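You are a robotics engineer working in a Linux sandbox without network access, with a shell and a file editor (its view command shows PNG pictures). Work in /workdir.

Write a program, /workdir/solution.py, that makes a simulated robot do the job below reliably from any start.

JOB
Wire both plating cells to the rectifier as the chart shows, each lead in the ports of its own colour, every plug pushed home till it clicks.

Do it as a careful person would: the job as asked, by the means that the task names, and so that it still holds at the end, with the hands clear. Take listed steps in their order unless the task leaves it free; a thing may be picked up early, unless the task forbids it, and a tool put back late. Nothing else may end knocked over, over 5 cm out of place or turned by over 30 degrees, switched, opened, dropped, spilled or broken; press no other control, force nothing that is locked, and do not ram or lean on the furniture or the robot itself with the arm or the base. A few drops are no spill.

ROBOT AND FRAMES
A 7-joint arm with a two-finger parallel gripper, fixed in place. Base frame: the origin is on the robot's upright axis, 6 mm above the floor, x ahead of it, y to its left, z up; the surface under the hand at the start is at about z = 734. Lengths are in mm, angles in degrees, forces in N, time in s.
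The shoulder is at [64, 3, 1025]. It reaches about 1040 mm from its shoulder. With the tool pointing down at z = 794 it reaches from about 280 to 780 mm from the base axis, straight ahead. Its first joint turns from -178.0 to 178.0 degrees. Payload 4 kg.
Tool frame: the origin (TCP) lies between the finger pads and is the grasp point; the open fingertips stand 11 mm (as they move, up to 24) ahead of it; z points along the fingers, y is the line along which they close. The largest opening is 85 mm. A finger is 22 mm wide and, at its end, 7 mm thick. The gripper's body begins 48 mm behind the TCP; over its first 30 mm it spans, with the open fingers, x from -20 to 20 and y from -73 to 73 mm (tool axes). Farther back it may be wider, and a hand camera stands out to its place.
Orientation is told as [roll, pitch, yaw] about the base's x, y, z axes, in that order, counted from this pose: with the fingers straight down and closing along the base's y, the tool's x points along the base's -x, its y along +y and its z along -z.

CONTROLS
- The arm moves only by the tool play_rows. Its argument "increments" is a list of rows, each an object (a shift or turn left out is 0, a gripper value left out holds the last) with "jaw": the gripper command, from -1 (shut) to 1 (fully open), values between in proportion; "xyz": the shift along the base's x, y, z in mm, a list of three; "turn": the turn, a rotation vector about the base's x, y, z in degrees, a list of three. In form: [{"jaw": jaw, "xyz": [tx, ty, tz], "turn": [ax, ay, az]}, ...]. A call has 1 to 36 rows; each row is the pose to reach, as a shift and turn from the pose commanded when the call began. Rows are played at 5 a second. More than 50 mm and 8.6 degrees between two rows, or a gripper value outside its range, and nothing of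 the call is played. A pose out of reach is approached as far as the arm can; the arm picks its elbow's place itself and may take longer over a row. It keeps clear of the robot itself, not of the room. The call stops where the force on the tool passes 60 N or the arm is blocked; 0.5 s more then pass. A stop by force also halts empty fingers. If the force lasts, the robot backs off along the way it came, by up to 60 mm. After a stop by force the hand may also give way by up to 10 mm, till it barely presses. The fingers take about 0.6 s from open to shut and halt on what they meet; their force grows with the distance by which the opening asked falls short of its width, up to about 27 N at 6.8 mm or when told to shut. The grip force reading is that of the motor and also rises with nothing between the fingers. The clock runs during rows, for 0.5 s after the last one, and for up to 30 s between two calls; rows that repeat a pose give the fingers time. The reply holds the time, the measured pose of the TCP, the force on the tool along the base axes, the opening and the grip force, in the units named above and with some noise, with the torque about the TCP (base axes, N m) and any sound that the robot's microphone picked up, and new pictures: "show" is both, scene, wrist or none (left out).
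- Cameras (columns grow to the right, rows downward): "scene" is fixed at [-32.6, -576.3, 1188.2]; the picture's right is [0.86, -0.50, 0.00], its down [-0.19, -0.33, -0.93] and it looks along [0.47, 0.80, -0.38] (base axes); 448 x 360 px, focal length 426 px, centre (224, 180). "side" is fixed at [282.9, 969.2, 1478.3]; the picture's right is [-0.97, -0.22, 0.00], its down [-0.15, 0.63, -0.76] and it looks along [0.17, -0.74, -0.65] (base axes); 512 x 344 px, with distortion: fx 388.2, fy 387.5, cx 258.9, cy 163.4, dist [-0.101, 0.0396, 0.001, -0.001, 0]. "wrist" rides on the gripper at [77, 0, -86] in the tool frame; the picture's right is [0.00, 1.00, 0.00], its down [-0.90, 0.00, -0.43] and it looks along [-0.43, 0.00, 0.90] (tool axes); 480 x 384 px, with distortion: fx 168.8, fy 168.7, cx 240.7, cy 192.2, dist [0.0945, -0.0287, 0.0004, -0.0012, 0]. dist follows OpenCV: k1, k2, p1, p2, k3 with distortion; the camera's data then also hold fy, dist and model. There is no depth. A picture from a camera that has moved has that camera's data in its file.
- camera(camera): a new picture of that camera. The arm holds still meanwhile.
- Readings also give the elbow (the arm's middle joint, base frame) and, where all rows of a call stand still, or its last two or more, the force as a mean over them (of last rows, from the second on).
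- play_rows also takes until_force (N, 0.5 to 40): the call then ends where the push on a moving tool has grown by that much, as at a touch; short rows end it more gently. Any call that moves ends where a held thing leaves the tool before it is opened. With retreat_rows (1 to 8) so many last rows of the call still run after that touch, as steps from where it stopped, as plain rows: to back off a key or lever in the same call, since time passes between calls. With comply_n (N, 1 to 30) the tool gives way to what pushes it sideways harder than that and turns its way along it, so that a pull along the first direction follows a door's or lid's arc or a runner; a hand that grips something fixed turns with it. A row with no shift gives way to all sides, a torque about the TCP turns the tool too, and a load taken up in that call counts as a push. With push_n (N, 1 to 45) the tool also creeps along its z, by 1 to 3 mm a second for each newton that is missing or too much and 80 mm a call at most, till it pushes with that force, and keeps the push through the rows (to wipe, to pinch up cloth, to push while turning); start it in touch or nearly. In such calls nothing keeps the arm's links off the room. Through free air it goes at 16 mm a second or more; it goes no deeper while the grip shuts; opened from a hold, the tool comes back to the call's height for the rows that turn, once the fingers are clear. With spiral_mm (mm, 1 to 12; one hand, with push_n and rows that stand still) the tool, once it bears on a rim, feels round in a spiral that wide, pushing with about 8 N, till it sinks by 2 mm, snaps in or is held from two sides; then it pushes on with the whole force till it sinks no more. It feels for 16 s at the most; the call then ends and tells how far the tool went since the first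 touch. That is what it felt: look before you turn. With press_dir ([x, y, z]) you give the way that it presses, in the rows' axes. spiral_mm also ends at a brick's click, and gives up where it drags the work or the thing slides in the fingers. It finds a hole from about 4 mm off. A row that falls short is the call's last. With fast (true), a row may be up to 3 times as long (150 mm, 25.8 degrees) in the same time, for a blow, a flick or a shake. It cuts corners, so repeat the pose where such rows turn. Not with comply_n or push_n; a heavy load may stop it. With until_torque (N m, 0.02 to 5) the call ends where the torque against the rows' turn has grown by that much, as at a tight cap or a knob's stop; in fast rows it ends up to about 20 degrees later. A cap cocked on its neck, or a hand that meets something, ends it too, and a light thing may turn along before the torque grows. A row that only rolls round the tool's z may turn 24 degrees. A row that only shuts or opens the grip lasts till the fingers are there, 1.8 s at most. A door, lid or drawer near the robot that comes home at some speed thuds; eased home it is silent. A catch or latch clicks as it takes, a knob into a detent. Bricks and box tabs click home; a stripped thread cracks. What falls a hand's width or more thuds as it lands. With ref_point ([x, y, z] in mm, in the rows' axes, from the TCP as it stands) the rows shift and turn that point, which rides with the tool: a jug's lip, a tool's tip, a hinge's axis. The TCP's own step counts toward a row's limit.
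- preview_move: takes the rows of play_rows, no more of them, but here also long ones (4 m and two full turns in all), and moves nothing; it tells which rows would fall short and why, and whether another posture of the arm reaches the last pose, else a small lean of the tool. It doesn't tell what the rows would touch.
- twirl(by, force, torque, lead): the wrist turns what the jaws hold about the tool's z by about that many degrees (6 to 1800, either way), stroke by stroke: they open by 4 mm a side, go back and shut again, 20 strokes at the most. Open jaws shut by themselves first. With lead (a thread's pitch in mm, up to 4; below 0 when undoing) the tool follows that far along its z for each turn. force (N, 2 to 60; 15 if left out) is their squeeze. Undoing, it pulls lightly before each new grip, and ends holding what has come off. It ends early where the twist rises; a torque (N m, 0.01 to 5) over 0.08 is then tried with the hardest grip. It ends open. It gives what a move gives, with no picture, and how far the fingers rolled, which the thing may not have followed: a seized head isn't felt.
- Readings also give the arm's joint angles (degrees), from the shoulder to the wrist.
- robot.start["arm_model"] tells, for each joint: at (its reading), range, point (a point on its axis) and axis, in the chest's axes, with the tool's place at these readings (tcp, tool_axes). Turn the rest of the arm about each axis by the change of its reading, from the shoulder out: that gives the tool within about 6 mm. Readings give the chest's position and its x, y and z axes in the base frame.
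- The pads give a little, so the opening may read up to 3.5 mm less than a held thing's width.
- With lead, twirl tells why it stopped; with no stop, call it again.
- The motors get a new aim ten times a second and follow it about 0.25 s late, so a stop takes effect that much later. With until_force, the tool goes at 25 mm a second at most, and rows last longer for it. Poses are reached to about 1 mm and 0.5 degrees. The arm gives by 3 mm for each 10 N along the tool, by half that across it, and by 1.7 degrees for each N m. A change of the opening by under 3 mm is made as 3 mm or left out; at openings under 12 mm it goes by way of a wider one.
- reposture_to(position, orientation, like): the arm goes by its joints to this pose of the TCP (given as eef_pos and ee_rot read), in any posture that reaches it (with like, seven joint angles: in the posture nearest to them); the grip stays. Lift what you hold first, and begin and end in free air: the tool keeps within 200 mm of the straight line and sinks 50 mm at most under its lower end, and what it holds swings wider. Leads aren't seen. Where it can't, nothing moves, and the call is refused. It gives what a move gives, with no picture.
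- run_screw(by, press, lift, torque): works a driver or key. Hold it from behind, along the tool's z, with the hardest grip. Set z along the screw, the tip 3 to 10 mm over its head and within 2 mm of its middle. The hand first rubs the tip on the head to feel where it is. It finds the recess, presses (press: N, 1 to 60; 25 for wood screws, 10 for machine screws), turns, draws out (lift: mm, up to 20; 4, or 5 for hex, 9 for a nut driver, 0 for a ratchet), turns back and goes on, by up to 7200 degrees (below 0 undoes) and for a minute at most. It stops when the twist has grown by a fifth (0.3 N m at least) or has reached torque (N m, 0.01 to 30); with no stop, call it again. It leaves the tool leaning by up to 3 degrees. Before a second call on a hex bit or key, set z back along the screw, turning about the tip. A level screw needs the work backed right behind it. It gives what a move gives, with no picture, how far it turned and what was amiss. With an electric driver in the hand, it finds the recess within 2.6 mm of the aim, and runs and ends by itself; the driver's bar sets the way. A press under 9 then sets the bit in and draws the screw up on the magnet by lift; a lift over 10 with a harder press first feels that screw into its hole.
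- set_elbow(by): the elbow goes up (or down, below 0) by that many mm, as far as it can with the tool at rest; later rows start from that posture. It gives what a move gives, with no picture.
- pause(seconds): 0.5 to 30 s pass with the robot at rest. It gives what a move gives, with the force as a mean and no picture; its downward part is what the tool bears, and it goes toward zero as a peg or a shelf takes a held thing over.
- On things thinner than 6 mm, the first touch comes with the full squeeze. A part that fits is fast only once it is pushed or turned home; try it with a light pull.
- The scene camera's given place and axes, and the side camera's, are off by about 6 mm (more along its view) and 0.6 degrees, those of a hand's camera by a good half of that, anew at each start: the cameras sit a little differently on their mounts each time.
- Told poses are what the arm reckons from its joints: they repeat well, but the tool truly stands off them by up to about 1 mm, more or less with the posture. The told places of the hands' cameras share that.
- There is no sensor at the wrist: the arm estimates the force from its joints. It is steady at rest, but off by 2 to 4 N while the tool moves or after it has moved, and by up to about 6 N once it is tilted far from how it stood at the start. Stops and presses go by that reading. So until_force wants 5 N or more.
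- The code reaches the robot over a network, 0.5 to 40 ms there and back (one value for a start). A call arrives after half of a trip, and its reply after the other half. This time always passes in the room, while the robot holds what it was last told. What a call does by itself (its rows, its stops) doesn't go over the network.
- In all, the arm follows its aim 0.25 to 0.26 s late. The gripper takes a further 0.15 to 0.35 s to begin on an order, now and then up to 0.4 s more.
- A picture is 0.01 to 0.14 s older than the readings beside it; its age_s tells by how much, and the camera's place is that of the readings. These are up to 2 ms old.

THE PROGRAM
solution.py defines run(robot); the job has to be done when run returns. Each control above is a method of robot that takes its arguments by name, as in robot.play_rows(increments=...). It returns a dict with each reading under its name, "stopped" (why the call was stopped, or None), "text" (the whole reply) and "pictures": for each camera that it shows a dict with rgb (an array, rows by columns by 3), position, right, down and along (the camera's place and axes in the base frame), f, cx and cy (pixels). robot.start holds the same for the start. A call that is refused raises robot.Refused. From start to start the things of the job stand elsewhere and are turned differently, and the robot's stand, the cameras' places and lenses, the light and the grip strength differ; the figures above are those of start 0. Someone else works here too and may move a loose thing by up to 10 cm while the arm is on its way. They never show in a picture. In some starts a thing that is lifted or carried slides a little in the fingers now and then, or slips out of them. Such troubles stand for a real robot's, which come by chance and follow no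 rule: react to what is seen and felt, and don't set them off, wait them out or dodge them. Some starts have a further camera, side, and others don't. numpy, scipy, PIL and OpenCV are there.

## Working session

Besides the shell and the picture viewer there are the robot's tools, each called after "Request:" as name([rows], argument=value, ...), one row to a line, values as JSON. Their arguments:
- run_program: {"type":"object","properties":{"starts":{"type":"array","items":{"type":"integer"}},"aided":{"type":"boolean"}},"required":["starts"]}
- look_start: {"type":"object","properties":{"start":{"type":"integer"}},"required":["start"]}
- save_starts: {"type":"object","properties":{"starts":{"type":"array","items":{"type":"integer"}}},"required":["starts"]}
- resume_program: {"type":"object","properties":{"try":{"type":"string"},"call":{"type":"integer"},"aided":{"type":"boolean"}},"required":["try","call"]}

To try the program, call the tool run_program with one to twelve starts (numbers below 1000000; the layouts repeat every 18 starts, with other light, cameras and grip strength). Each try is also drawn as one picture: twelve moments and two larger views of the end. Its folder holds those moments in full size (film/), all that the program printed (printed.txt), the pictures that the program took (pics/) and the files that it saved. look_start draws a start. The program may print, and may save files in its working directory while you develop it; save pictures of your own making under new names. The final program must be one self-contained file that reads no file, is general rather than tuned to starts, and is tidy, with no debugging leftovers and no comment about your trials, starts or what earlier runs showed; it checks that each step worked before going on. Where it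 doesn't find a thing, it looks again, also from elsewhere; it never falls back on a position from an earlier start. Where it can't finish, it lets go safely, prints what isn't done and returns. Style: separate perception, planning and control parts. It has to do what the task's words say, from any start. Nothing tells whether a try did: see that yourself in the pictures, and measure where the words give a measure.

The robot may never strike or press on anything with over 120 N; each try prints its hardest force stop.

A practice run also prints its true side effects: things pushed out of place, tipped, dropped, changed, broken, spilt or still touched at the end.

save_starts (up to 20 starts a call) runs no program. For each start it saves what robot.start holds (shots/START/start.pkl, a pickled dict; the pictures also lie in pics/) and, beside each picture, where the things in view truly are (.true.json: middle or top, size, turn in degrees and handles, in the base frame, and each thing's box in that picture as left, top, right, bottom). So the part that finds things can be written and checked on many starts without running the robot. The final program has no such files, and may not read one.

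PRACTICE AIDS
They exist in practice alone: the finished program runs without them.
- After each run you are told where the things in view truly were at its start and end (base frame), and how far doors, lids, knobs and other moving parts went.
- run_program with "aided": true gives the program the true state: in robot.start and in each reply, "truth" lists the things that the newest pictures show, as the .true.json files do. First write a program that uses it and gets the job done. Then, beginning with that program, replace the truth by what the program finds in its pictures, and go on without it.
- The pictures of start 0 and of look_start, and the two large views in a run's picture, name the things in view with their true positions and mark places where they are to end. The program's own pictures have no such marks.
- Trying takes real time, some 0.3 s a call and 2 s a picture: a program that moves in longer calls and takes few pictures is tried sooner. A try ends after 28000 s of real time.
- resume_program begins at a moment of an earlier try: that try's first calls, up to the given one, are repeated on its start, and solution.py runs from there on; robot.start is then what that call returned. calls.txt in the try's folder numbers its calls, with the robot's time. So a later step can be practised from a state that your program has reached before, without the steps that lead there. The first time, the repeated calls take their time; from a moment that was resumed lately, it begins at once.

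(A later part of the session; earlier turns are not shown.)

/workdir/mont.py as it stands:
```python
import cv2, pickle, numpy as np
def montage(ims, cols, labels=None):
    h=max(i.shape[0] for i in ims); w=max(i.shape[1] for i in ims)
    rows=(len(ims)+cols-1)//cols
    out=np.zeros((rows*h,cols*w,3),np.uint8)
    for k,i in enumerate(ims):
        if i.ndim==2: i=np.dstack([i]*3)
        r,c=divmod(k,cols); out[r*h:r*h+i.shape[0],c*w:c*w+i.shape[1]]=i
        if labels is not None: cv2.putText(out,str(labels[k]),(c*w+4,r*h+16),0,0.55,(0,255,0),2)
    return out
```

View /workdir/v/all_scene0.png

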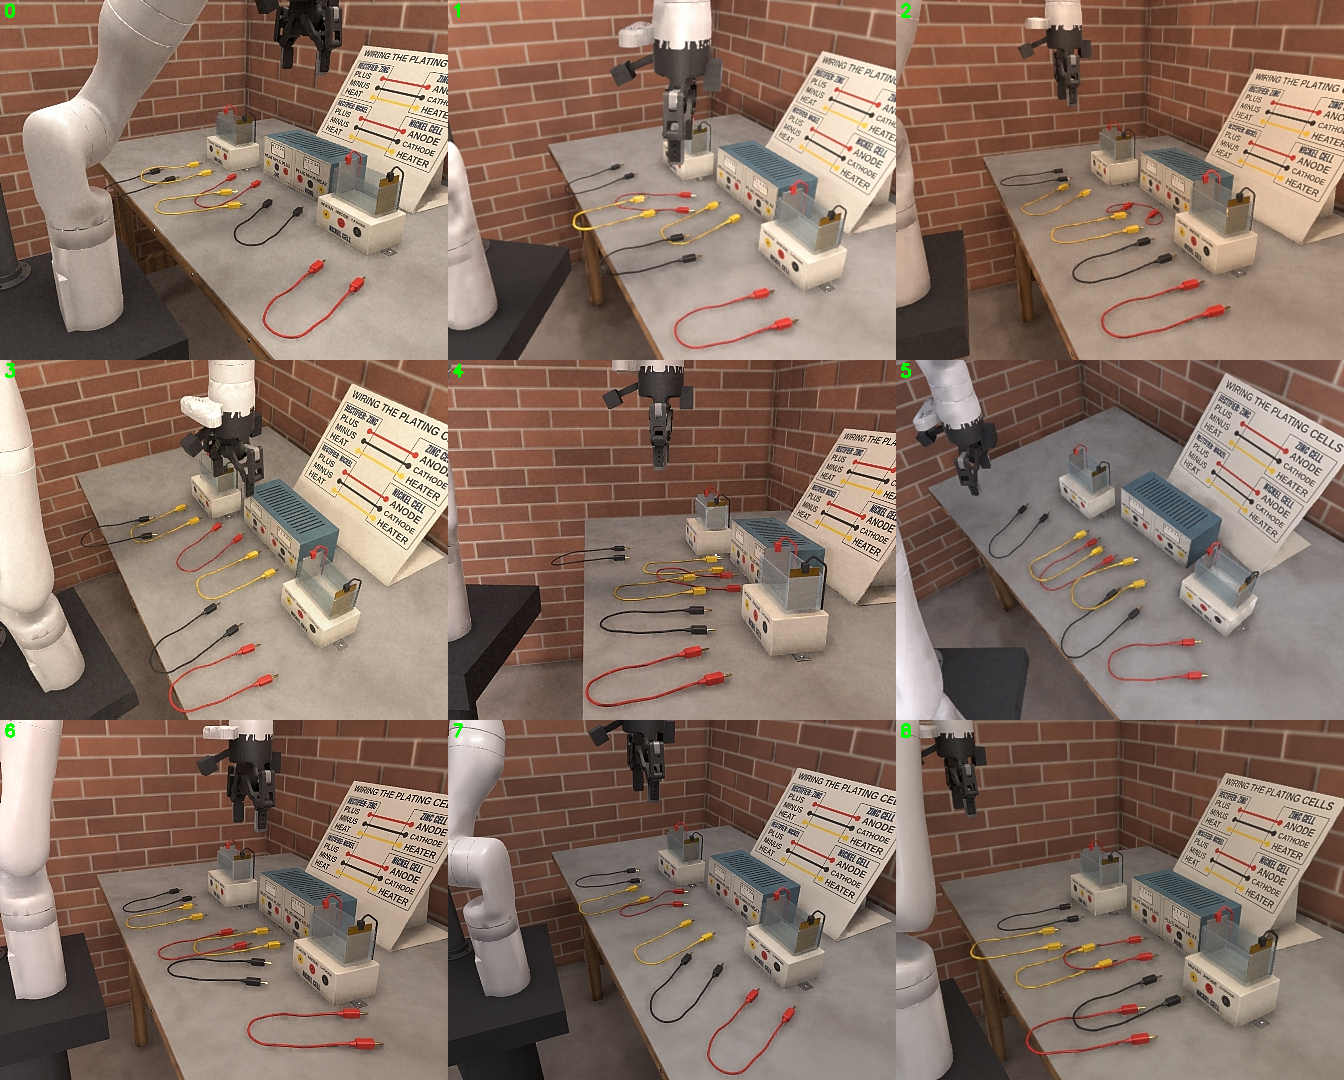

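View /workdir/v/all_scene1.png

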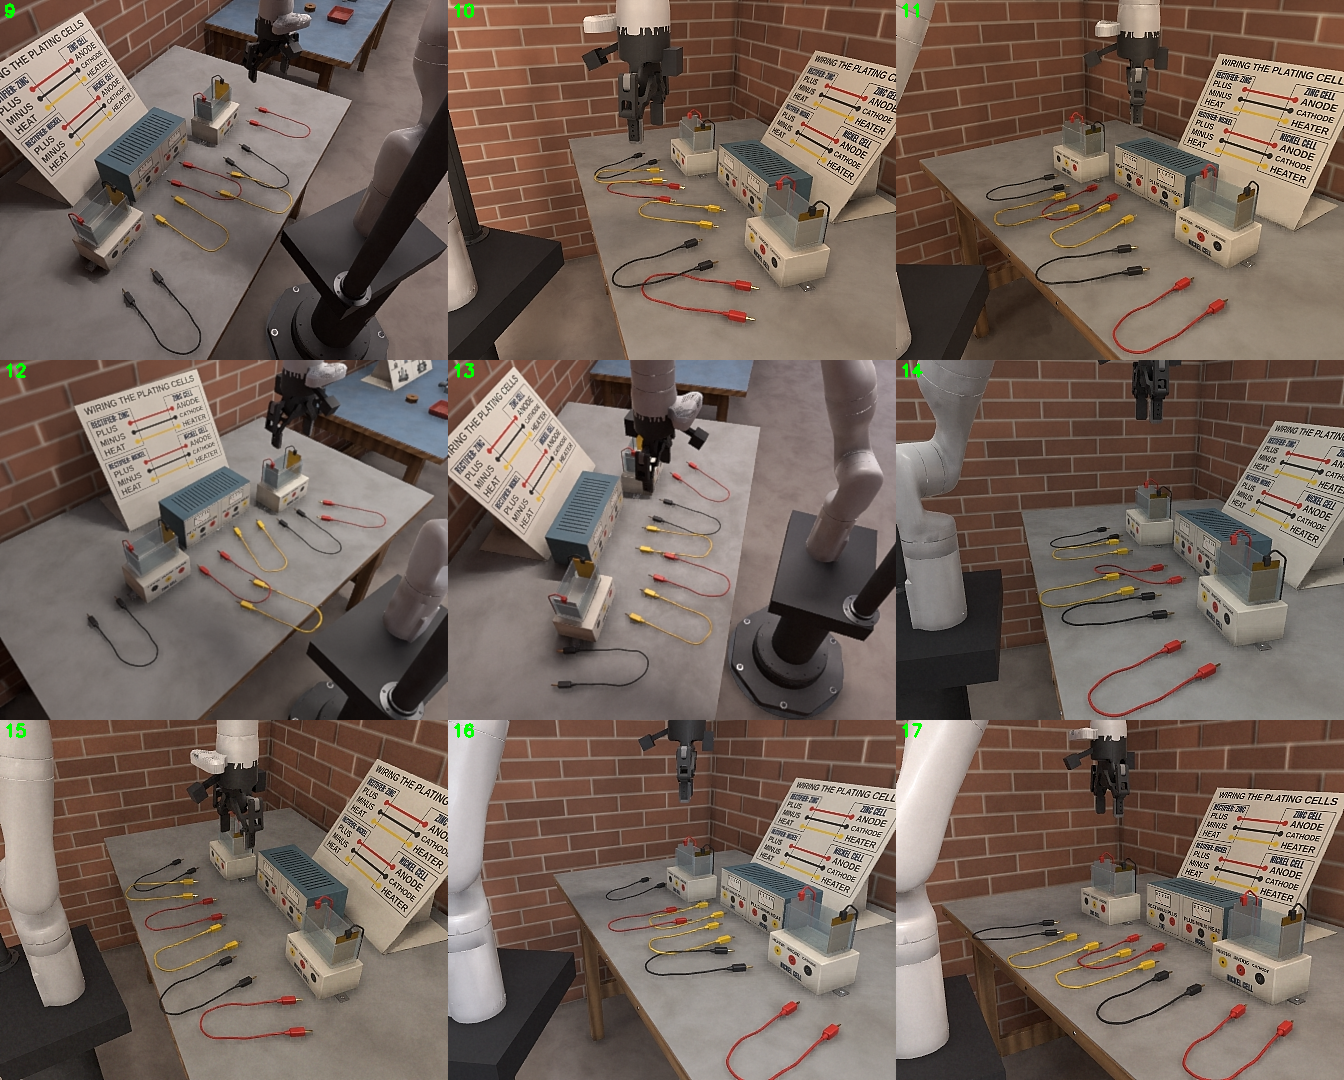

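View /workdir/v/all_wrist0.png

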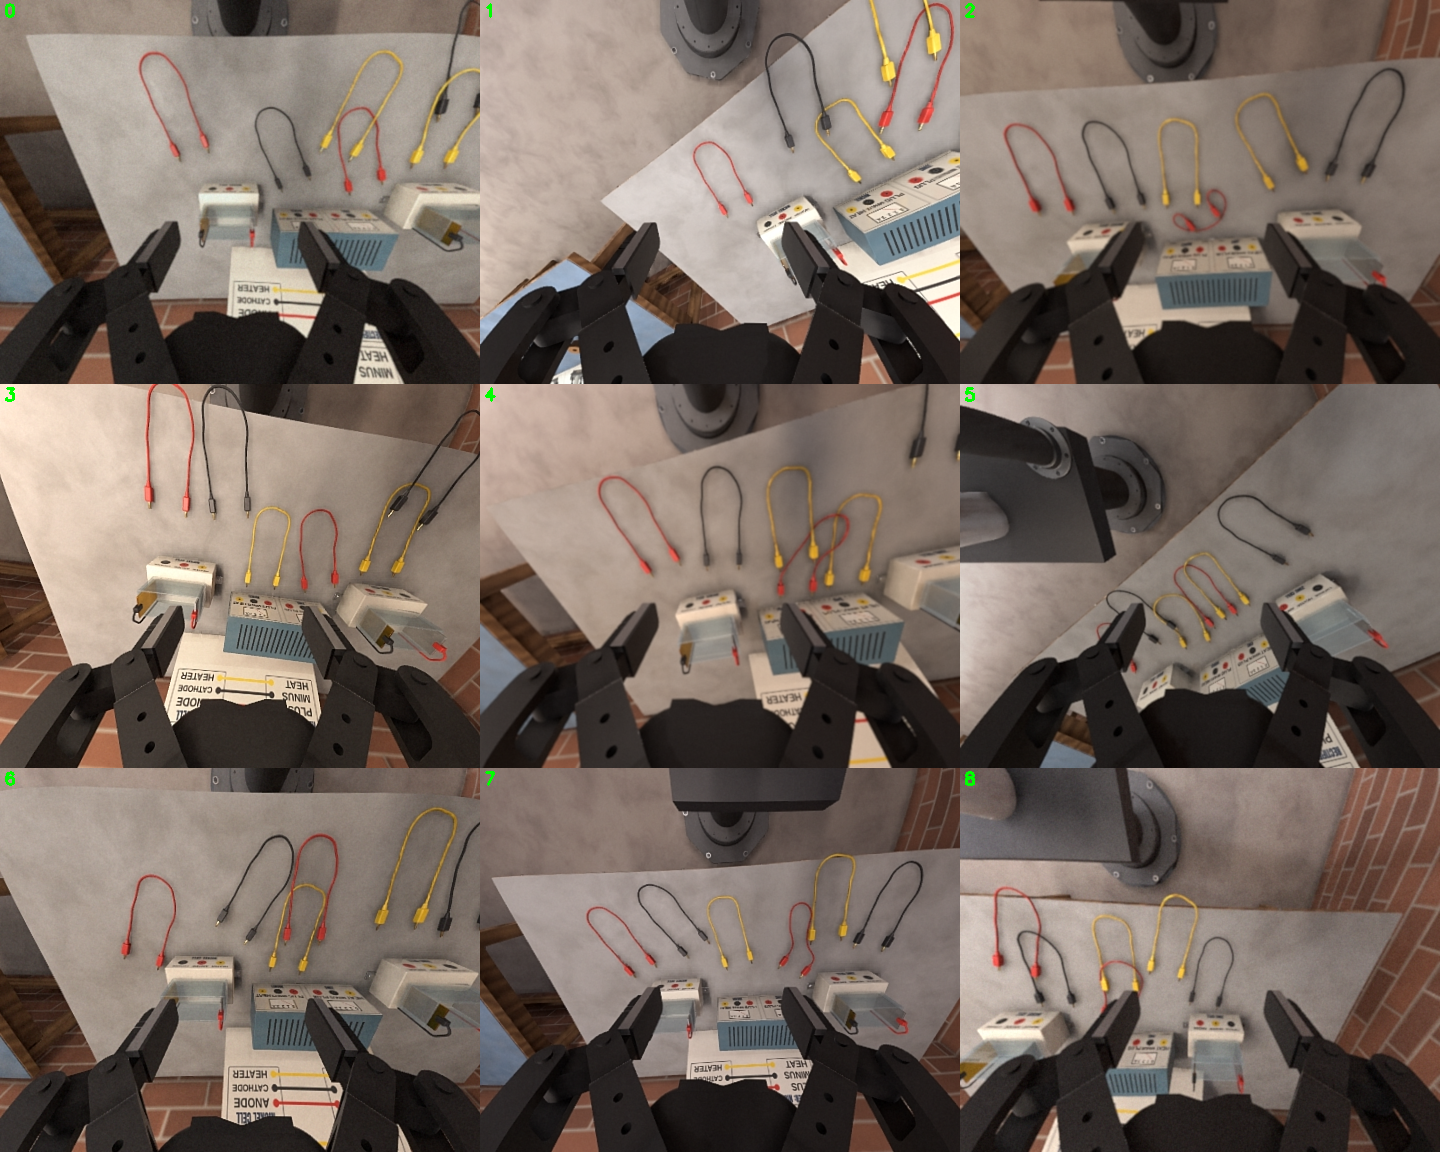

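View /workdir/v/all_wrist1.png

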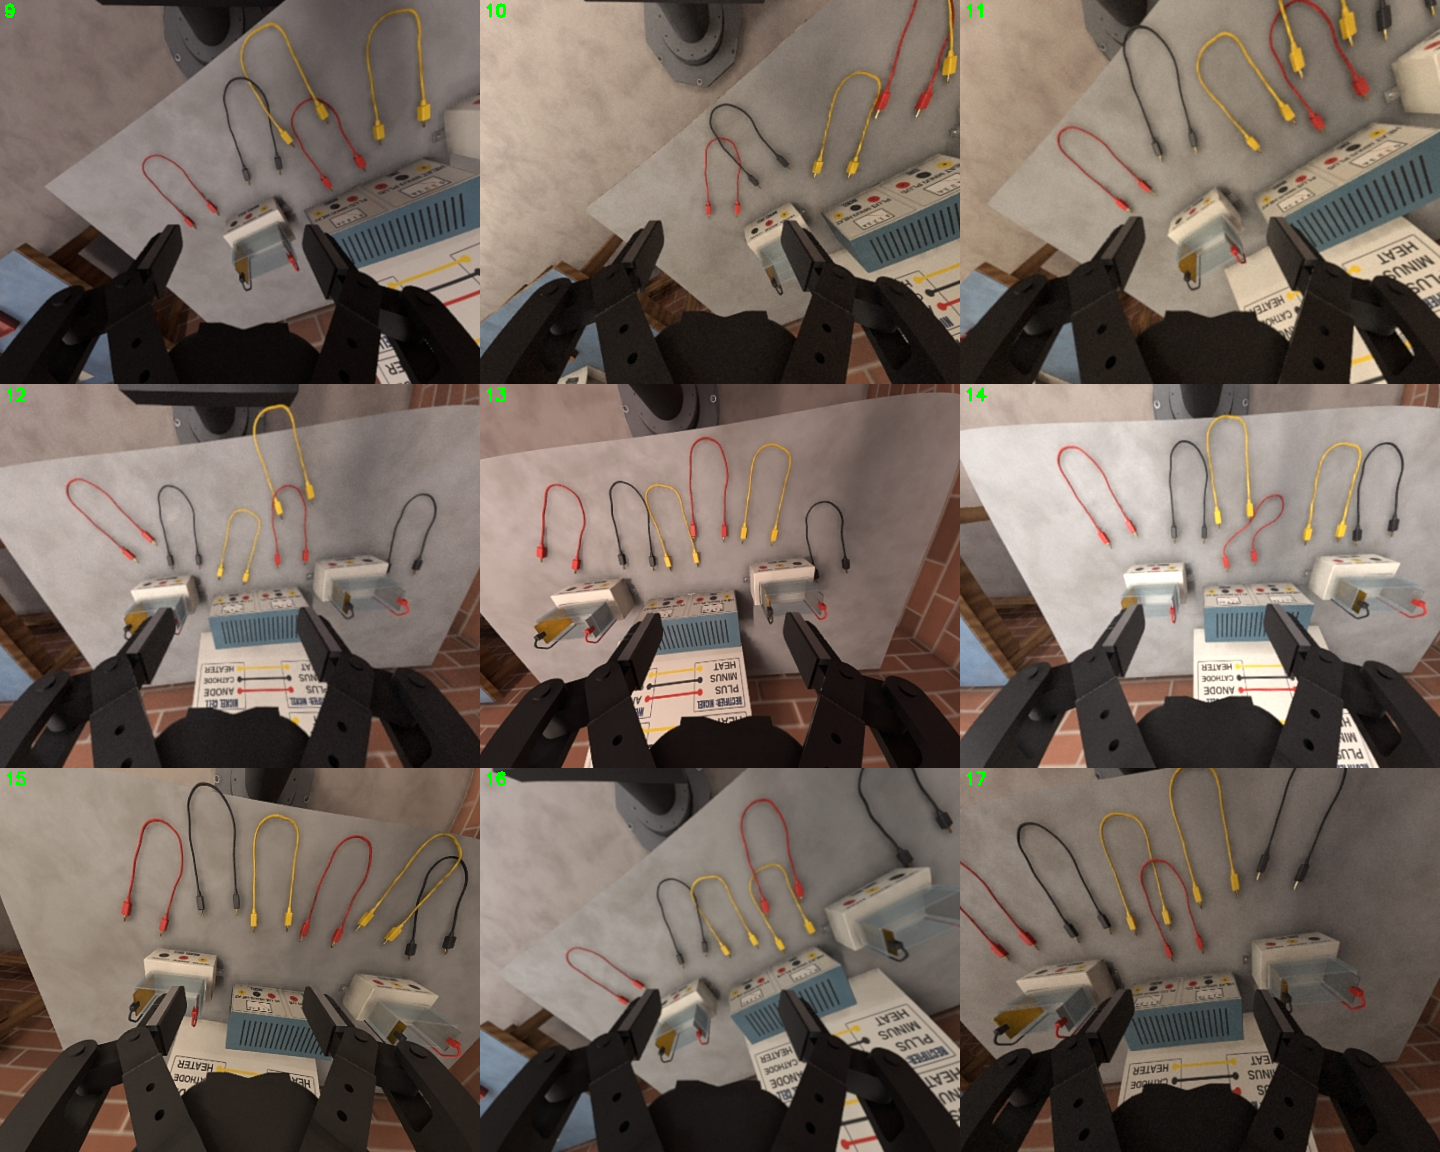

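```bash
cd /workdir && cat > util.py <<'E'
import cv2, pickle, json, numpy as np
from scipy.spatial.transform import Rotation as Rot
from mont import montage
def load(s): return pickle.load(open(f'shots/{s}/start.pkl','rb'))
def proj(p,X):
    X=np.asarray(X,float)-np.asarray(p['position'])
    x=X@np.asarray(p['right']);y=X@np.asarray(p['down']);z=X@np.asarray(p['along'])
    x=x/z;y=y/z
    if 'dist' in p:
        k1,k2,p1,p2,k3=p['dist'];r2=x*x+y*y;g=1+k1*r2+k2*r2*r2+k3*r2**3
        x,y=x*g+2*p1*x*y+p2*(r2+2*x*x),y*g+p1*(r2+2*y*y)+2*p2*x*y
    return np.stack([p['f']*x+p['cx'],p.get('fy',p['f'])*y+p['cy']],-1)
E
python3 -c "
from util import *
ims=[]
for s in [1,4,10,11]:
    d=load(s);p=d['pictures']['scene'];t=np.array(d['eef_pos'])
    K=5
    im=cv2.resize(p['rgb'][...,::-1],None,fx=K,fy=K,interpolation=cv2.INTER_CUBIC)
    im=(255*(im/255.)**0.6).astype(np.uint8)
    for x in range(-100,121,20):
        for z in range(-200,21,20):
            u=proj(p,t+[-x,0,-z])*K
            cv2.circle(im,tuple(u.round().astype(int)),2,(0,255,0) if (x%100 and z%100) else (0,0,255),-1)
    c=(proj(p,t+[0,0,80])*K).astype(int)
    ims.append(im[max(0,c[1]-380):c[1]+400,max(0,c[0]-380):c[0]+330])
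cv2.imwrite('v/grip.png',montage(ims[:2],2))
"
python3 -c "
from util import *
for s in range(18):
    T={}
    for c in ['scene','side','wrist']:
        for t in json.load(open(f'shots/{s}/pics/000_{c}.true.json'))['things']:
            T[(t['name'],tuple(t['centre']))]=t
    print(s,len(T),set(k[0].split()[-1] for k in T),[(t['name'][0],*map(int,t['centre']),int(t['yaw']),t.get('tilt')) for t in T.values() if 'plug' in t['name']])
"
```

```text
0 16 {'plug', 'lead'} [('b', 370, 526, 741, -80, 90), ('b', 383, 448, 741, -80, 90), ('y', 492, 520, 741, -90, 90), ('y', 492, 440, 741, -90, 90), ('r', 539, 377, 741, -67, 90), ('r', 570, 303, 741, -67, 90), ('y', 474, 294, 742, -106, 89), ('y', 451, 217, 741, -106, 90), ('b', 527, 187, 741, -63, 90), ('b', 563, 116, 741, -63, 90)]
1 16 {'plug', 'lead'} [('b', 153, 629, 750, -43, 90), ('b', 211, 574, 750, -43, 90), ('y', 273, 444, 750, -57, 89), ('y', 316, 377, 750, -57, 90), ('r', 396, 486, 750, -86, 90), ('r', 401, 406, 750, -86, 90), ('y', 471, 443, 750, -42, 90), ('y', 530, 389, 750, -42, 90), ('b', 404, 284, 750, -62, 90), ('b', 442, 213, 750, -62, 90)]
2 16 {'plug', 'lead'} [('b', 467, 544, 743, -93, 90), ('b', 463, 464, 743, -93, 90), ('y', 450, 399, 743, -56, 90), ('y', 495, 333, 743, -56, 90), ('r', 579, 207, 743, -56, 90), ('r', 623, 141, 743, -56, 90), ('y', 540, 158, 743, -89, 90), ('y', 541, 78, 743, -89, 90), ('b', 543, 16, 743, -81, 90), ('b', 555, -63, 743, -81, 90)]
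3 16 {'plug', 'lead'} [('b', 437, 344, 750, -112, 90), ('b', 407, 270, 750, -112, 90), ('y', 556, 327, 750, -92, 90), ('y', 553, 247, 750, -92, 90), ('r', 590, 183, 750, -78, 90), ('r', 607, 105, 750, -78, 90), ('y', 597, 25, 750, -96, 90), ('y', 588, -54, 750, -96, 90), ('b', 401, -59, 750, -87, 90), ('b', 405, -139, 750, -87, 90)]
4 16 {'plug', 'lead'} [('b', 306, 495, 740, -81, 90), ('b', 319, 416, 740, -81, 90), ('y', 568, 416, 740, -82, 90), ('y', 579, 337, 740, -82, 90), ('r', 598, 303, 740, -82, 90), ('r', 610, 223, 740, -82, 90), ('y', 508, 284, 740, -73, 90), ('y', 531, 207, 740, -73, 90), ('b', 525, 110, 740, -88, 90), ('b', 528, 30, 740, -88, 90)]
5 16 {'plug', 'lead'} [('b', 86, 682, 741, -28, 90), ('b', 157, 644, 741, -28, 90), ('y', 272, 572, 741, -52, 90), ('y', 322, 509, 741, -52, 90), ('r', 306, 542, 741, -53, 90), ('r', 353, 477, 741, -53, 90), ('y', 408, 470, 741, -71, 90), ('y', 434, 395, 741, -71, 90), ('b', 363, 364, 741, -47, 90), ('b', 418, 306, 741, -47, 90)]
6 16 {'plug', 'lead'} [('b', 465, 427, 737, -79, 90), ('b', 481, 348, 737, -79, 90), ('y', 461, 289, 737, -89, 90), ('y', 462, 209, 737, -89, 90), ('r', 498, 88, 737, -89, 90), ('r', 498, 8, 737, -91, 90), ('y', 582, 58, 737, -99, 90), ('y', 571, -21, 737, -98, 90), ('b', 499, -80, 737, -123, 90), ('b', 454, -146, 737, -124, 90)]
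7 16 {'plug', 'lead'} [('b', 471, 434, 753, -98, 90), ('b', 460, 355, 753, -98, 90), ('y', 437, 306, 753, -82, 90), ('y', 449, 227, 753, -82, 90), ('r', 565, 235, 753, -115, 90), ('r', 531, 163, 753, -115, 90), ('y', 511, 60, 753, -72, 90), ('y', 536, -16, 753, -72, 90), ('b', 450, -78, 753, -53, 90), ('b', 499, -141, 753, -52, 90)]
8 16 {'plug', 'lead'} [('b', 516, 403, 740, -102, 90), ('b', 499, 324, 740, -102, 90), ('y', 417, 298, 740, -106, 90), ('y', 395, 221, 740, -106, 90), ('r', 570, 145, 740, -108, 90), ('r', 545, 69, 740, -108, 90), ('y', 458, 174, 740, -93, 90), ('y', 454, 94, 740, -93, 90), ('b', 499, -6, 740, -94, 90), ('b', 493, -86, 740, -94, 90)]
9 16 {'plug', 'lead'} [('b', 179, 641, 748, -78, 90), ('b', 196, 563, 748, -78, 90), ('y', 348, 493, 748, -65, 90), ('y', 383, 420, 748, -65, 90), ('r', 446, 403, 748, -51, 90), ('r', 497, 341, 748, -51, 90), ('y', 342, 296, 748, -51, 90), ('y', 389, 232, 748, -47, 89), ('b', 448, 219, 748, -74, 90), ('b', 476, 144, 748, -72, 90)]
10 16 {'plug', 'lead'} [('b', 149, 720, 755, -31, 90), ('b', 217, 682, 755, -37, 90), ('y', 247, 621, 755, -75, 90), ('y', 279, 557, 755, -71, 90), ('r', 339, 534, 755, -91, 90), ('r', 338, 454, 755, -90, 90), ('y', 474, 444, 755, -91, 90), ('y', 472, 364, 755, -91, 90), ('b', 457, 282, 755, -43, 90), ('b', 506, 217, 755, -47, 90)]
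11 16 {'plug', 'lead'} [('b', 224, 655, 743, -63, 90), ('b', 261, 584, 743, -63, 90), ('y', 271, 531, 743, -59, 90), ('y', 312, 462, 743, -59, 89), ('r', 352, 585, 743, -46, 90), ('r', 409, 527, 743, -46, 90), ('y', 390, 465, 743, -45, 90), ('y', 447, 409, 743, -45, 90), ('b', 439, 280, 743, -76, 90), ('b', 459, 203, 743, -76, 90)]
12 16 {'plug', 'lead'} [('b', 528, 607, 741, -84, 90), ('b', 536, 527, 741, -84, 90), ('y', 335, 274, 741, -65, 90), ('y', 370, 201, 741, -65, 90), ('r', 498, 291, 741, -82, 90), ('r', 508, 212, 741, -82, 90), ('y', 564, 119, 741, -103, 90), ('y', 546, 41, 741, -103, 90), ('b', 509, -20, 741, -89, 90), ('b', 511, -100, 741, -89, 90)]
13 16 {'plug', 'lead'} [('b', 563, 593, 742, -68, 90), ('b', 592, 519, 742, -68, 90), ('y', 479, 384, 742, -95, 90), ('y', 472, 305, 742, -95, 90), ('r', 467, 253, 742, -91, 90), ('r', 466, 173, 742, -91, 90), ('y', 540, 175, 742, -82, 90), ('y', 551, 96, 742, -82, 90), ('b', 550, 52, 742, -93, 90), ('b', 545, -28, 742, -93, 90)]
14 16 {'plug', 'lead'} [('b', 466, 474, 740, -73, 90), ('b', 490, 398, 740, -73, 90), ('y', 478, 353, 740, -85, 90), ('y', 484, 273, 740, -85, 90), ('r', 543, 145, 740, -76, 90), ('r', 562, 67, 740, -76, 90), ('y', 423, 117, 740, -79, 90), ('y', 438, 38, 740, -79, 90), ('b', 476, 3, 740, -91, 90), ('b', 475, -77, 740, -91, 90)]
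15 16 {'plug', 'lead'} [('b', 510, 387, 754, -78, 90), ('b', 527, 309, 754, -78, 90), ('y', 489, 252, 754, -115, 89), ('y', 454, 181, 754, -116, 90), ('r', 492, 130, 754, -101, 90), ('r', 477, 51, 754, -101, 90), ('y', 451, 10, 754, -89, 90), ('y', 453, -70, 754, -89, 90), ('b', 412, -111, 754, -87, 90), ('b', 416, -190, 754, -87, 90)]
16 16 {'plug', 'lead'} [('b', 242, 720, 749, -39, 90), ('b', 304, 670, 749, -39, 90), ('y', 449, 515, 749, -54, 90), ('y', 494, 448, 749, -56, 90), ('r', 363, 469, 749, -64, 90), ('r', 397, 397, 750, -65, 89), ('y', 481, 378, 749, -57, 90), ('y', 510, 303, 749, -57, 90), ('b', 502, 246, 750, -83, 89), ('b', 540, 177, 749, -76, 90)]
17 16 {'plug', 'lead'} [('b', 407, 443, 746, -103, 90), ('b', 390, 365, 746, -103, 90), ('y', 422, 316, 746, -73, 90), ('y', 445, 239, 746, -73, 90), ('r', 552, 244, 746, -73, 90), ('r', 575, 167, 746, -73, 90), ('y', 492, 170, 746, -80, 90), ('y', 506, 91, 746, -80, 90), ('b', 504, 31, 746, -74, 90), ('b', 526, -45, 746, -74, 90)]
```

View /workdir/v/grip.png

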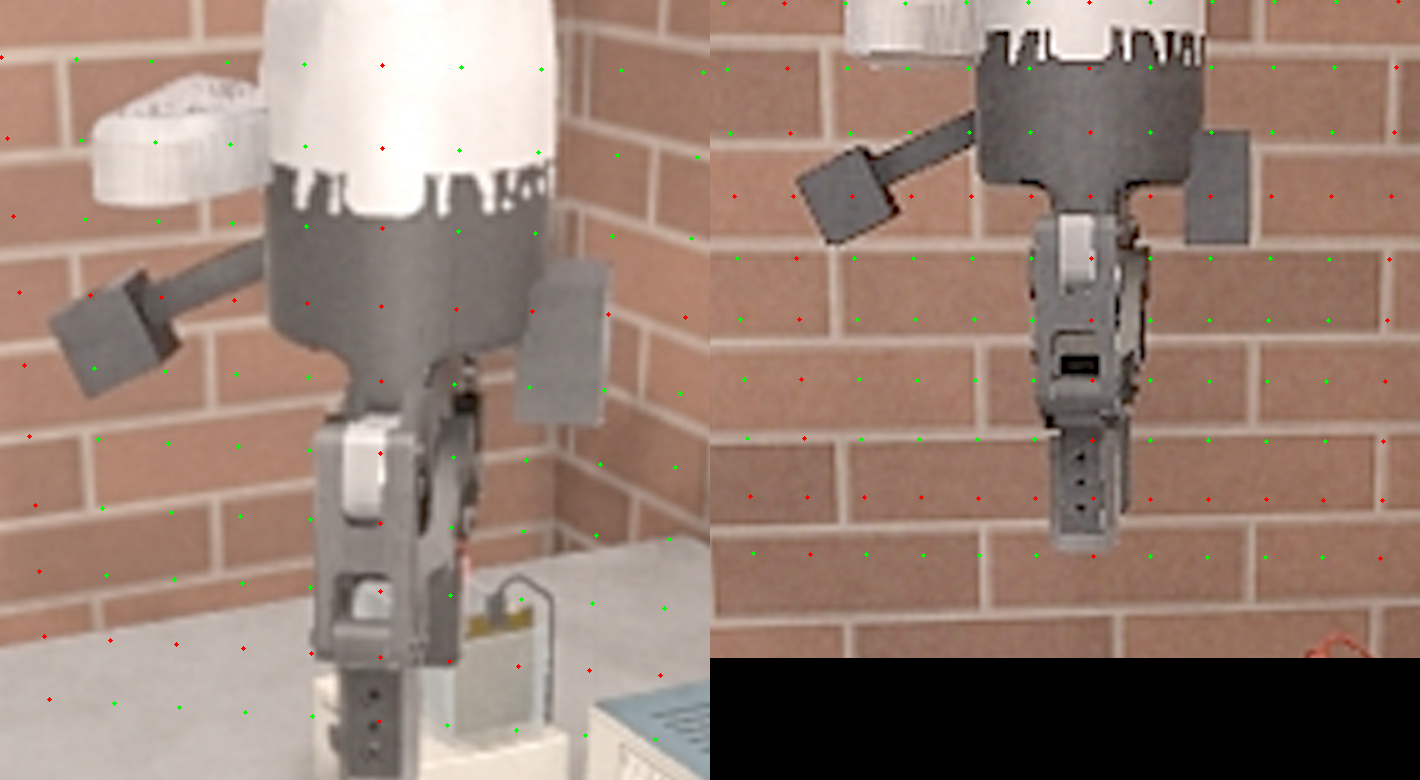

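```bash
cd /workdir && mkdir -p exp && cat > exp/base.py <<'E'
import numpy as np, cv2, pickle, time, os
from scipy.spatial.transform import Rotation as Rot
R0=np.diag([-1.,1,-1])
def ori(yaw,tilt=0,roll=0): return Rot.from_euler('xyz',[roll,-tilt,yaw],degrees=True).as_matrix()@R0
class Arm:
    def __init__(s,robot):
        s.r=robot; s.log=[]; s.take(robot.start,'start')
    def take(s,rep,tag=''):
        s.rep=rep; s.p=np.array(rep['eef_pos'],float)
        s.R=Rot.from_euler('xyz',rep['ee_rot'],degrees=True).as_matrix()@R0
        s.log.append((tag,rep))
        extra={k:v for k,v in rep.items() if k not in('t','eef_pos','ee_rot','contact_force','ft_torque','width','grasp_force','joint angles','elbow','chest position','chest axes','pictures','text','truth','arm_model','stopped')}
        print(tag,rep['t'],rep['eef_pos'],rep['ee_rot'],'F',rep['contact_force'],'w',rep['width'],rep['grasp_force'],'q',rep['joint angles'],rep['stopped'],extra)
        return rep
    def rows(s,p,R,step=40,ang=7.5,jaw=None,hold=0):
        d=np.asarray(p,float)-s.p; rv=Rot.from_matrix(R@s.R.T).as_rotvec(degrees=True)
        n=int(max(1,np.ceil(np.linalg.norm(d)/step),np.ceil(np.linalg.norm(rv)/ang)))
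        rows=[dict(xyz=list(map(float,d*k/n)),turn=list(map(float,rv*k/n))) for k in list(range(1,n+1))+[n]*hold]
        if jaw is not None:
            for r in rows: r['jaw']=float(np.clip(jaw/42.5-1,-1,1))
        return rows
    def go(s,p,R=None,step=40,ang=7.5,jaw=None,hold=0,tag='go',**kw):
        if R is None: R=s.R
        return s.take(s.r.play_rows(increments=s.rows(p,R,step,ang,jaw,hold)[:36],**kw),tag)
    def pic(s,cam='wrist',tag='pic'):
        rep=s.r.camera(camera=cam)
        if 'eef_pos' not in rep:
            rep={**s.rep,**rep}
        s.log.append((tag,rep)); return rep['pictures'][cam]
    def save(s): pickle.dump(s.log,open('log.pkl','wb'))
E
cat > exp/e1.py <<'E'
def run(robot):
    a=Arm(robot); print(os.getcwd(),os.listdir('.'))
    try:
        r=robot.camera(camera='wrist'); print(r.keys(), r['text'])
        for y in (-20,210,440):
            a.go([500,y,830],ori(0,25),hold=1); a.pic()
            a.go([540,y,800],ori(0,20),hold=1); a.pic()
            a.go([540,y,900],ori(0,0),hold=1); a.pic()
        a.go([610,210,800],ori(0,20),hold=1) if 0 else None
        a.go([500,210,880],ori(0,20),hold=1)
        a.go([620,210,800],ori(0,20),hold=1); a.pic()
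        a.go([480,0,880],ori(0,20),hold=1)
        r=robot.preview_move(increments=a.rows(a.p,ori(120,20),ang=8)); print(r)
        for yaw in (20,40,60,80):
            a.go([480,0,880],ori(yaw,20),hold=1)
        a.go([480,0,880],ori(0,0),hold=1)
        a.go([440,-10,790],ori(0,0),jaw=14,hold=3); a.pic()
        r=a.go([440,-10,740],ori(0,0),step=3,until_force=6); print(r['text'])
        r=a.take(robot.pause(seconds=0.5)); print(r['text']); a.pic()
        a.go([440,-10,790],ori(0,20),jaw=14,hold=1)
        r=a.go([440,-10,740],ori(0,20),step=3,until_force=6); print(r['text'])
        r=a.take(robot.pause(seconds=0.5)); a.pic()
        a.go([440,-10,790],ori(0,20),jaw=30,hold=3)
        r=a.go([440,-10,740],ori(0,20),step=3,until_force=6); print(r['text'])
        r=a.take(robot.pause(seconds=0.5)); a.pic()
        a.go([440,-10,820],ori(0,20))
        for z,t in ((820,0),(780,0),(780,20)):
            a.go([560,114,z],ori(27,t),jaw=85,hold=1); a.pic()
    finally: a.save()
E
cat exp/base.py exp/e1.py > solution.py
```

```text
(no output)
```

Request:
run_program(starts=[0], aided=true)

```text
start 0: the program ran to its end; ended at 48 s after 49 calls; force stops 1, the hardest at 65 N; side effects: none; picture: runs/002_start0/film.png
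truly, at the start (base frame, mm): black lead middle [263.0, 468.0, 736.0]; black plug middle [370.0, 526.0, 741.0], turned -80.0 degrees; black plug middle [383.0, 448.0, 741.0], turned -80.0 degrees; yellow lead middle [379.0, 481.0, 744.0]; yellow plug middle [492.0, 520.0, 741.0], turned -90.0 degrees; yellow plug middle [492.0, 440.0, 741.0], turned -90.0 degrees; red lead middle [449.0, 294.0, 738.0]; red plug middle [539.0, 377.0, 741.0], turned -67.0 degrees; red plug middle [570.0, 303.0, 741.0], turned -67.0 degrees; yellow lead middle [352.0, 288.0, 738.0]; yellow plug middle [474.0, 294.0, 742.0], turned -106.0 degrees; yellow plug middle [451.0, 217.0, 741.0], turned -106.0 degrees; black lead middle [442.0, 99.0, 738.0]; black plug middle [527.0, 187.0, 741.0], turned -63.0 degrees; black plug middle [563.0, 116.0, 741.0], turned -63.0 degrees; red lead middle [352.0, -153.0, 738.0]
truly, at the end (base frame, mm): black lead middle [263.0, 468.0, 736.0]; black plug middle [370.0, 526.0, 741.0], turned -80.0 degrees; black plug middle [383.0, 448.0, 741.0], turned -80.0 degrees; yellow lead middle [379.0, 481.0, 744.0]; yellow plug middle [492.0, 520.0, 741.0], turned -90.0 degrees; yellow plug middle [492.0, 440.0, 741.0], turned -90.0 degrees; red lead middle [449.0, 294.0, 738.0]; red plug middle [539.0, 377.0, 741.0], turned -67.0 degrees; red plug middle [570.0, 303.0, 741.0], turned -67.0 degrees; yellow lead middle [352.0, 288.0, 738.0]; yellow plug middle [474.0, 294.0, 742.0], turned -106.0 degrees; yellow plug middle [451.0, 217.0, 741.0], turned -106.0 degrees; black lead middle [442.0, 99.0, 738.0]; black plug middle [527.0, 187.0, 741.0], turned -63.0 degrees; black plug middle [563.0, 116.0, 741.0], turned -63.0 degrees; red lead middle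 [352.0, -153.0, 738.0]
0.1, 100.9, 88.5, 91.8] None {'mean force': [2.03, 0.97, 2.13], "joints allow a turn about the tool's z of": [270.0, -80.0]}
go 41.8 [439.7, -10.1, 760.3] [0.0, -20.1, 0.0] F [1.9, -0.2, 1.0] w 30.4 0.1 q [127.9, -87.3, 88.5, 140.8, 107.2, 88.5, 90.8] stopped in row 13: the force on the tool changed by as much as was asked; the commanded pose now lies on the row's line, as far along as the tool got {"joints allow a turn about the tool's z of": [270.0, -90.0], 'stopped in row 13': "the force on the tool changed by as much as was asked; the commanded pose now lies on the row's line, as far along as the tool got"}
t: 41.8
eef_pos: [439.7, -10.1, 760.3]
ee_rot: [0.0, -20.1, 0.0]
contact_force: [1.9, -0.2, 1.0]
ft_torque: [-0.12, 0.12, -0.09]
width: 30.4
grasp_force: 0.1
joint angles: [127.9, -87.3, 88.5, 140.8, 107.2, 88.5, 90.8]
elbow: [327.0, -325.1, 1051.1]
joints allow a turn about the tool's z of: [270.0, -90.0]
chest position: [0.1, -0.2, 1024.8]
chest axes: [[1.0, 0.0, 0.0], [0.0, 1.0, 0.0], [0.0, 0.0, 1.0]]
stopped in row 13: the force on the tool changed by as much as was asked; the commanded pose now lies on the row's line, as far along as the tool got
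 42.9 [439.6, -10.2, 760.3] [0.0, -20.1, 0.0] F [2.0, -0.3, 0.7] w 30.4 0.1 q [127.8, -87.3, 88.5, 140.9, 107.2, 88.5, 90.8] None {'mean force': [1.98, -0.21, 0.8]}
go 43.8 [440.1, -9.7, 820.2] [0.2, -19.6, 0.0] F [1.9, -0.5, 0.7] w 30.4 0.0 q [126.6, -79.1, 79.0, 138.1, 94.2, 87.5, 93.8] None {"joints allow a turn about the tool's z of": [270.0, -80.0]}
go 45.6 [548.7, 103.3, 818.8] [-1.0, -1.2, 22.1] F [-35.9, -20.6, 8.3] w 85.1 0.1 q [151.6, -79.8, 85.9, 96.3, 80.9, 92.9, 133.6] None {"joints allow a turn about the tool's z of": [350.0, -30.0]}
go 46.6 [545.4, 102.4, 812.0] [-3.7, 0.0, 25.6] F [0.4, 0.6, -0.1] w 85.1 0.1 q [153.3, -80.4, 86.3, 97.0, 82.7, 95.2, 135.1] stopped in row 3: the force on the tool passed its limit at 65 N (the readings are from after the stop); the commanded pose is now the measured one {"joints allow a turn about the tool's z of": [340.0, -40.0], 'stops so far': '1, the hardest at 65 N', 'stopped in row 3': 'the force on the tool passed its limit at 65 N (the readings are from after the stop); the commanded pose is now the measured one'}
go 48.0 [560.8, 113.4, 779.8] [-0.5, -19.5, 27.5] F [1.9, 3.4, 2.9] w 85.1 0.0 q [143.7, -87.0, 86.2, 114.4, 101.3, 80.3, 128.0] None {"joints allow a turn about the tool's z of": [310.0, -40.0], 'stops so far': '1, the hardest at 65 N'}
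```

```bash
cd /workdir; ls runs/002_start0 runs/002_start0/pics | head -30; grep -v '^[a-z_ ]*:' runs/002_start0/printed.txt | cut -c1-260 | head -40
```

```text
runs/002_start0:
calls.txt
film
film.png
log.pkl
pics
printed.txt
solution.py

runs/002_start0/pics:
000_scene.json
000_scene.png
000_side.json
000_side.png
000_wrist.json
000_wrist.png
001_wrist.json
001_wrist.png
003_wrist.json
003_wrist.png
005_wrist.json
005_wrist.png
008_wrist.json
008_wrist.png
010_wrist.json
010_wrist.png
012_wrist.json
012_wrist.png
014_wrist.json
014_wrist.png
start 0.0 [459.8, 9.5, 1092.6] [0.0, 0.0, 0.0] F [0.0, 0.0, 0.0] w 85.1 0.0 q [128.0, -39.5, 82.1, 85.9, 39.6, 98.1, 138.5] None {}
/workdir/runs/002_start0 ['.link', 'solution.py', 'printed.txt', 'pics']
dict_keys(['stopped', 'text', 'taken', 'truth', 'pictures']) taken
go 2.4 [499.8, -19.7, 830.1] [0.2, -25.0, -0.2] F [2.2, 1.1, 1.4] w 85.1 0.1 q [125.9, -52.3, 106.3, 132.3, 99.2, 48.3, 94.7] None {"joints allow a turn about the tool's z of": [270.0, -80.0]}
go 3.5 [539.9, -20.1, 799.9] [-0.2, -20.1, 0.1] F [1.0, 0.3, 1.4] w 85.1 0.0 q [131.5, -57.8, 111.0, 121.4, 92.6, 50.0, 105.4] None {"joints allow a turn about the tool's z of": [280.0, -70.0]}
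go 5.1 [540.3, -20.2, 899.7] [0.3, 0.0, -0.1] F [2.3, -0.6, 0.9] w 85.1 0.1 q [135.1, -57.6, 98.8, 93.9, 57.5, 80.3, 136.3] None {"joints allow a turn about the tool's z of": [350.0, -50.0]}
go 7.3 [499.9, 210.2, 830.5] [-0.4, -24.7, 0.3] F [2.0, -0.3, 0.5] w 85.1 0.0 q [169.0, -52.1, 112.9, 120.2, 91.6, 59.9, 71.8] None {"joints allow a turn about the tool's z of": [240.0, -100.0]}
go 8.4 [540.3, 209.4, 799.7] [0.0, -20.1, -0.1] F [2.1, -0.3, 1.6] w 85.1 0.1 q [167.8, -58.7, 114.6, 110.9, 88.7, 59.1, 83.1] None {"joints allow a turn about the tool's z of": [260.0, -90.0]}
go 9.9 [539.5, 209.8, 900.2] [0.3, -0.3, 0.0] F [1.7, 0.2, 1.9] w 85.1 0.1 q [165.2, -61.6, 98.2, 85.0, 61.1, 84.9, 113.1] None {"joints allow a turn about the tool's z of": [300.0, -70.0]}
go 11.4 [525.7, 294.2, 874.5] [0.0, -9.2, 0.2] F [1.5, -0.4, 1.2] w 85.1 0.1 q [175.4, -68.7, 91.9, 89.9, 77.8, 87.4, 95.2] None {'out of reach, approached as far as the arm can': 'row 3 (row 3: joint 1 at its end (1 is at the shoulder); short by 16.0 mm and 2
go 12.2 [526.0, 294.4, 873.4] [0.4, -9.4, -0.4] F [1.4, -0.2, 1.9] w 85.1 0.1 q [175.3, -70.4, 89.7, 90.3, 79.8, 89.1, 94.0] None {'out of reach, approached as far as the arm can': 'row 1 (row 1: joint 1 at its end (1 is at the shoulder); short by 31.0 mm and 
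go 12.9 [525.9, 294.4, 873.2] [0.4, -9.4, -0.4] F [1.5, -0.2, 1.8] w 85.1 0.1 q [175.3, -70.4, 89.7, 90.3, 79.8, 89.1, 94.0] None {'out of reach, approached as far as the arm can': 'row 1 (row 1: joint 1 at its end (1 is at the shoulder); short by 37.0 mm and 
go 14.3 [499.8, 210.0, 880.2] [0.1, -19.8, 0.3] F [1.7, 0.4, 2.5] w 85.1 0.0 q [162.7, -65.7, 87.1, 113.5, 86.3, 85.1, 82.9] None {"joints allow a turn about the tool's z of": [260.0, -90.0]}
go 15.8 [620.7, 209.7, 799.8] [-0.2, -20.3, -0.2] F [1.0, -0.7, 1.3] w 85.1 0.0 q [164.7, -76.7, 96.8, 96.2, 97.7, 79.1, 97.1] None {"joints allow a turn about the tool's z of": [280.0, -70.0]}
go 18.0 [479.5, 0.2, 880.1] [0.0, -19.8, -0.1] F [2.5, 0.6, 2.1] w 85.1 0.0 q [126.4, -67.0, 78.6, 127.5, 84.4, 80.0, 102.2] None {"joints allow a turn about the tool's z of": [360.0, -70.0]}
{'stopped': None, 'text': 'would fall short: row 9, 10, 11, 12, 13, 14, 15, 16 (row 9: joint 6, 7 at its end (1 is at the shoulder); short by 0.0 mm and 6.0 degrees; another posture of the arm reaches the last pose)', 'would fall short': 'row 9, 10, 11, 12, 13
go 19.4 [480.5, 0.2, 880.2] [0.3, -20.1, 20.1] F [0.2, 0.1, 2.3] w 85.1 0.0 q [121.8, -72.7, 74.6, 126.1, 82.5, 78.8, 128.3] None {"joints allow a turn about the tool's z of": [360.0, -40.0]}
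go 20.7 [479.2, -0.2, 880.0] [-0.4, -19.9, 40.1] F [1.8, -0.9, 1.5] w 85.1 0.0 q [119.7, -77.1, 72.4, 122.5, 78.5, 79.6, 154.3] None {"joints allow a turn about the tool's z of": [360.0, -20.0]}
go 22.5 [480.7, -0.1, 879.6] [0.1, -20.2, 59.9] F [0.9, -1.2, 1.6] w 85.1 0.0 q [127.4, -95.3, 55.0, 116.1, 80.2, 103.4, 175.4] None {"joints allow a turn about the tool's z of": [360.0, 0.0]}
go 23.6 [479.4, 1.3, 880.4] [-0.1, -19.9, 62.3] F [2.3, -0.2, 1.9] w 85.1 0.0 q [134.9, -102.8, 43.4, 115.4, 83.7, 117.5, 175.2] None {'out of reach, approached as far as the arm can': 'row 1 (row 1: joint 6, 7 at its end (1 is at the shoulder); short by 1.0 m
go 26.1 [480.4, 0.2, 879.7] [0.3, 0.0, -0.1] F [1.4, 1.0, 0.5] w 85.1 0.0 q [134.3, -75.4, 76.0, 107.4, 71.6, 98.3, 115.0] None {"joints allow a turn about the tool's z of": [350.0, -60.0]}
go 27.8 [439.2, -9.7, 790.3] [-0.2, 0.0, 0.3] F [0.7, -0.3, 0.7] w 14.4 0.1 q [131.2, -83.7, 82.8, 120.1, 81.0, 93.3, 108.4] None {'mean force': [0.6, -0.21, 0.27], "joints allow a turn about the tool's z of": [350.0, -70.0]}
go 31.0 [440.3, -10.0, 758.8] [-0.2, 0.0, -0.2] F [1.8, -0.4, 0.9] w 14.4 0.1 q [131.2, -86.7, 86.6, 120.8, 85.5, 91.5, 107.7] stopped in row 13: the force on the tool changed by as much as was asked; the commanded pose now lies on the row's line, as far along
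joints allow a turn about the tool's z of: [350.0, -60.0]
stopped in row 13: the force on the tool changed by as much as was asked; the commanded pose now lies on the row's line, as far along as the tool got
 32.0 [440.3, -10.0, 758.8] [-0.2, 0.0, -0.2] F [1.9, -0.2, 0.4] w 14.4 0.1 q [131.2, -86.7, 86.6, 120.8, 85.5, 91.5, 107.7] None {'mean force': [1.86, -0.24, 0.54]}
go 33.4 [439.8, -10.5, 790.1] [0.1, -20.2, 0.0] F [2.1, -1.2, 1.4] w 14.4 0.1 q [127.4, -83.6, 83.3, 140.0, 100.9, 88.6, 91.9] None {"joints allow a turn about the tool's z of": [270.0, -80.0]}
go 36.3 [440.5, -10.0, 761.1] [0.0, -20.1, 0.0] F [2.2, -0.6, 2.6] w 14.4 0.1 q [127.9, -87.8, 87.8, 140.7, 107.0, 89.2, 91.2] stopped in row 12: the force on the tool changed by as much as was asked; the commanded pose now lies on the row's line, as far along
joints allow a turn about the tool's z of: [270.0, -90.0]
stopped in row 12: the force on the tool changed by as much as was asked; the commanded pose now lies on the row's line, as far along as the tool got
 37.3 [440.6, -10.0, 761.1] [0.0, -20.1, 0.0] F [2.3, -0.6, 2.2] w 14.4 0.1 q [127.9, -87.9, 87.8, 140.7, 107.0, 89.2, 91.2] None {'mean force': [2.25, -0.63, 2.36]}
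go 38.7 [439.4, -10.5, 789.6] [0.0, -20.1, 0.0] F [2.2, 0.8, 1.7] w 30.4 0.1 q [127.4, -83.6, 83.4, 140.1, 100.9, 88.5, 91.8] None {'mean force': [2.03, 0.97, 2.13], "joints allow a turn about the tool's z of": [270.0, -80.0]}
go 41.8 [439.7, -10.1, 760.3] [0.0, -20.1, 0.0] F [1.9, -0.2, 1.0] w 30.4 0.1 q [127.9, -87.3, 88.5, 140.8, 107.2, 88.5, 90.8] stopped in row 13: the force on the tool changed by as much as was asked; the commanded pose now lies on the row's line, as far along
joints allow a turn about the tool's z of: [270.0, -90.0]
stopped in row 13: the force on the tool changed by as much as was asked; the commanded pose now lies on the row's line, as far along as the tool got
 42.9 [439.6, -10.2, 760.3] [0.0, -20.1, 0.0] F [2.0, -0.3, 0.7] w 30.4 0.1 q [127.8, -87.3, 88.5, 140.9, 107.2, 88.5, 90.8] None {'mean force': [1.98, -0.21, 0.8]}
go 43.8 [440.1, -9.7, 820.2] [0.2, -19.6, 0.0] F [1.9, -0.5, 0.7] w 30.4 0.0 q [126.6, -79.1, 79.0, 138.1, 94.2, 87.5, 93.8] None {"joints allow a turn about the tool's z of": [270.0, -80.0]}
go 45.6 [548.7, 103.3, 818.8] [-1.0, -1.2, 22.1] F [-35.9, -20.6, 8.3] w 85.1 0.1 q [151.6, -79.8, 85.9, 96.3, 80.9, 92.9, 133.6] None {"joints allow a turn about the tool's z of": [350.0, -30.0]}
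go 46.6 [545.4, 102.4, 812.0] [-3.7, 0.0, 25.6] F [0.4, 0.6, -0.1] w 85.1 0.1 q [153.3, -80.4, 86.3, 97.0, 82.7, 95.2, 135.1] stopped in row 3: the force on the tool passed its limit at 65 N (the readings are from after the stop); the commanded pose is now the
go 48.0 [560.8, 113.4, 779.8] [-0.5, -19.5, 27.5] F [1.9, 3.4, 2.9] w 85.1 0.0 q [143.7, -87.0, 86.2, 114.4, 101.3, 80.3, 128.0] None {"joints allow a turn about the tool's z of": [310.0, -40.0], 'stops so far': '1, the hardest at 65 N'}
```

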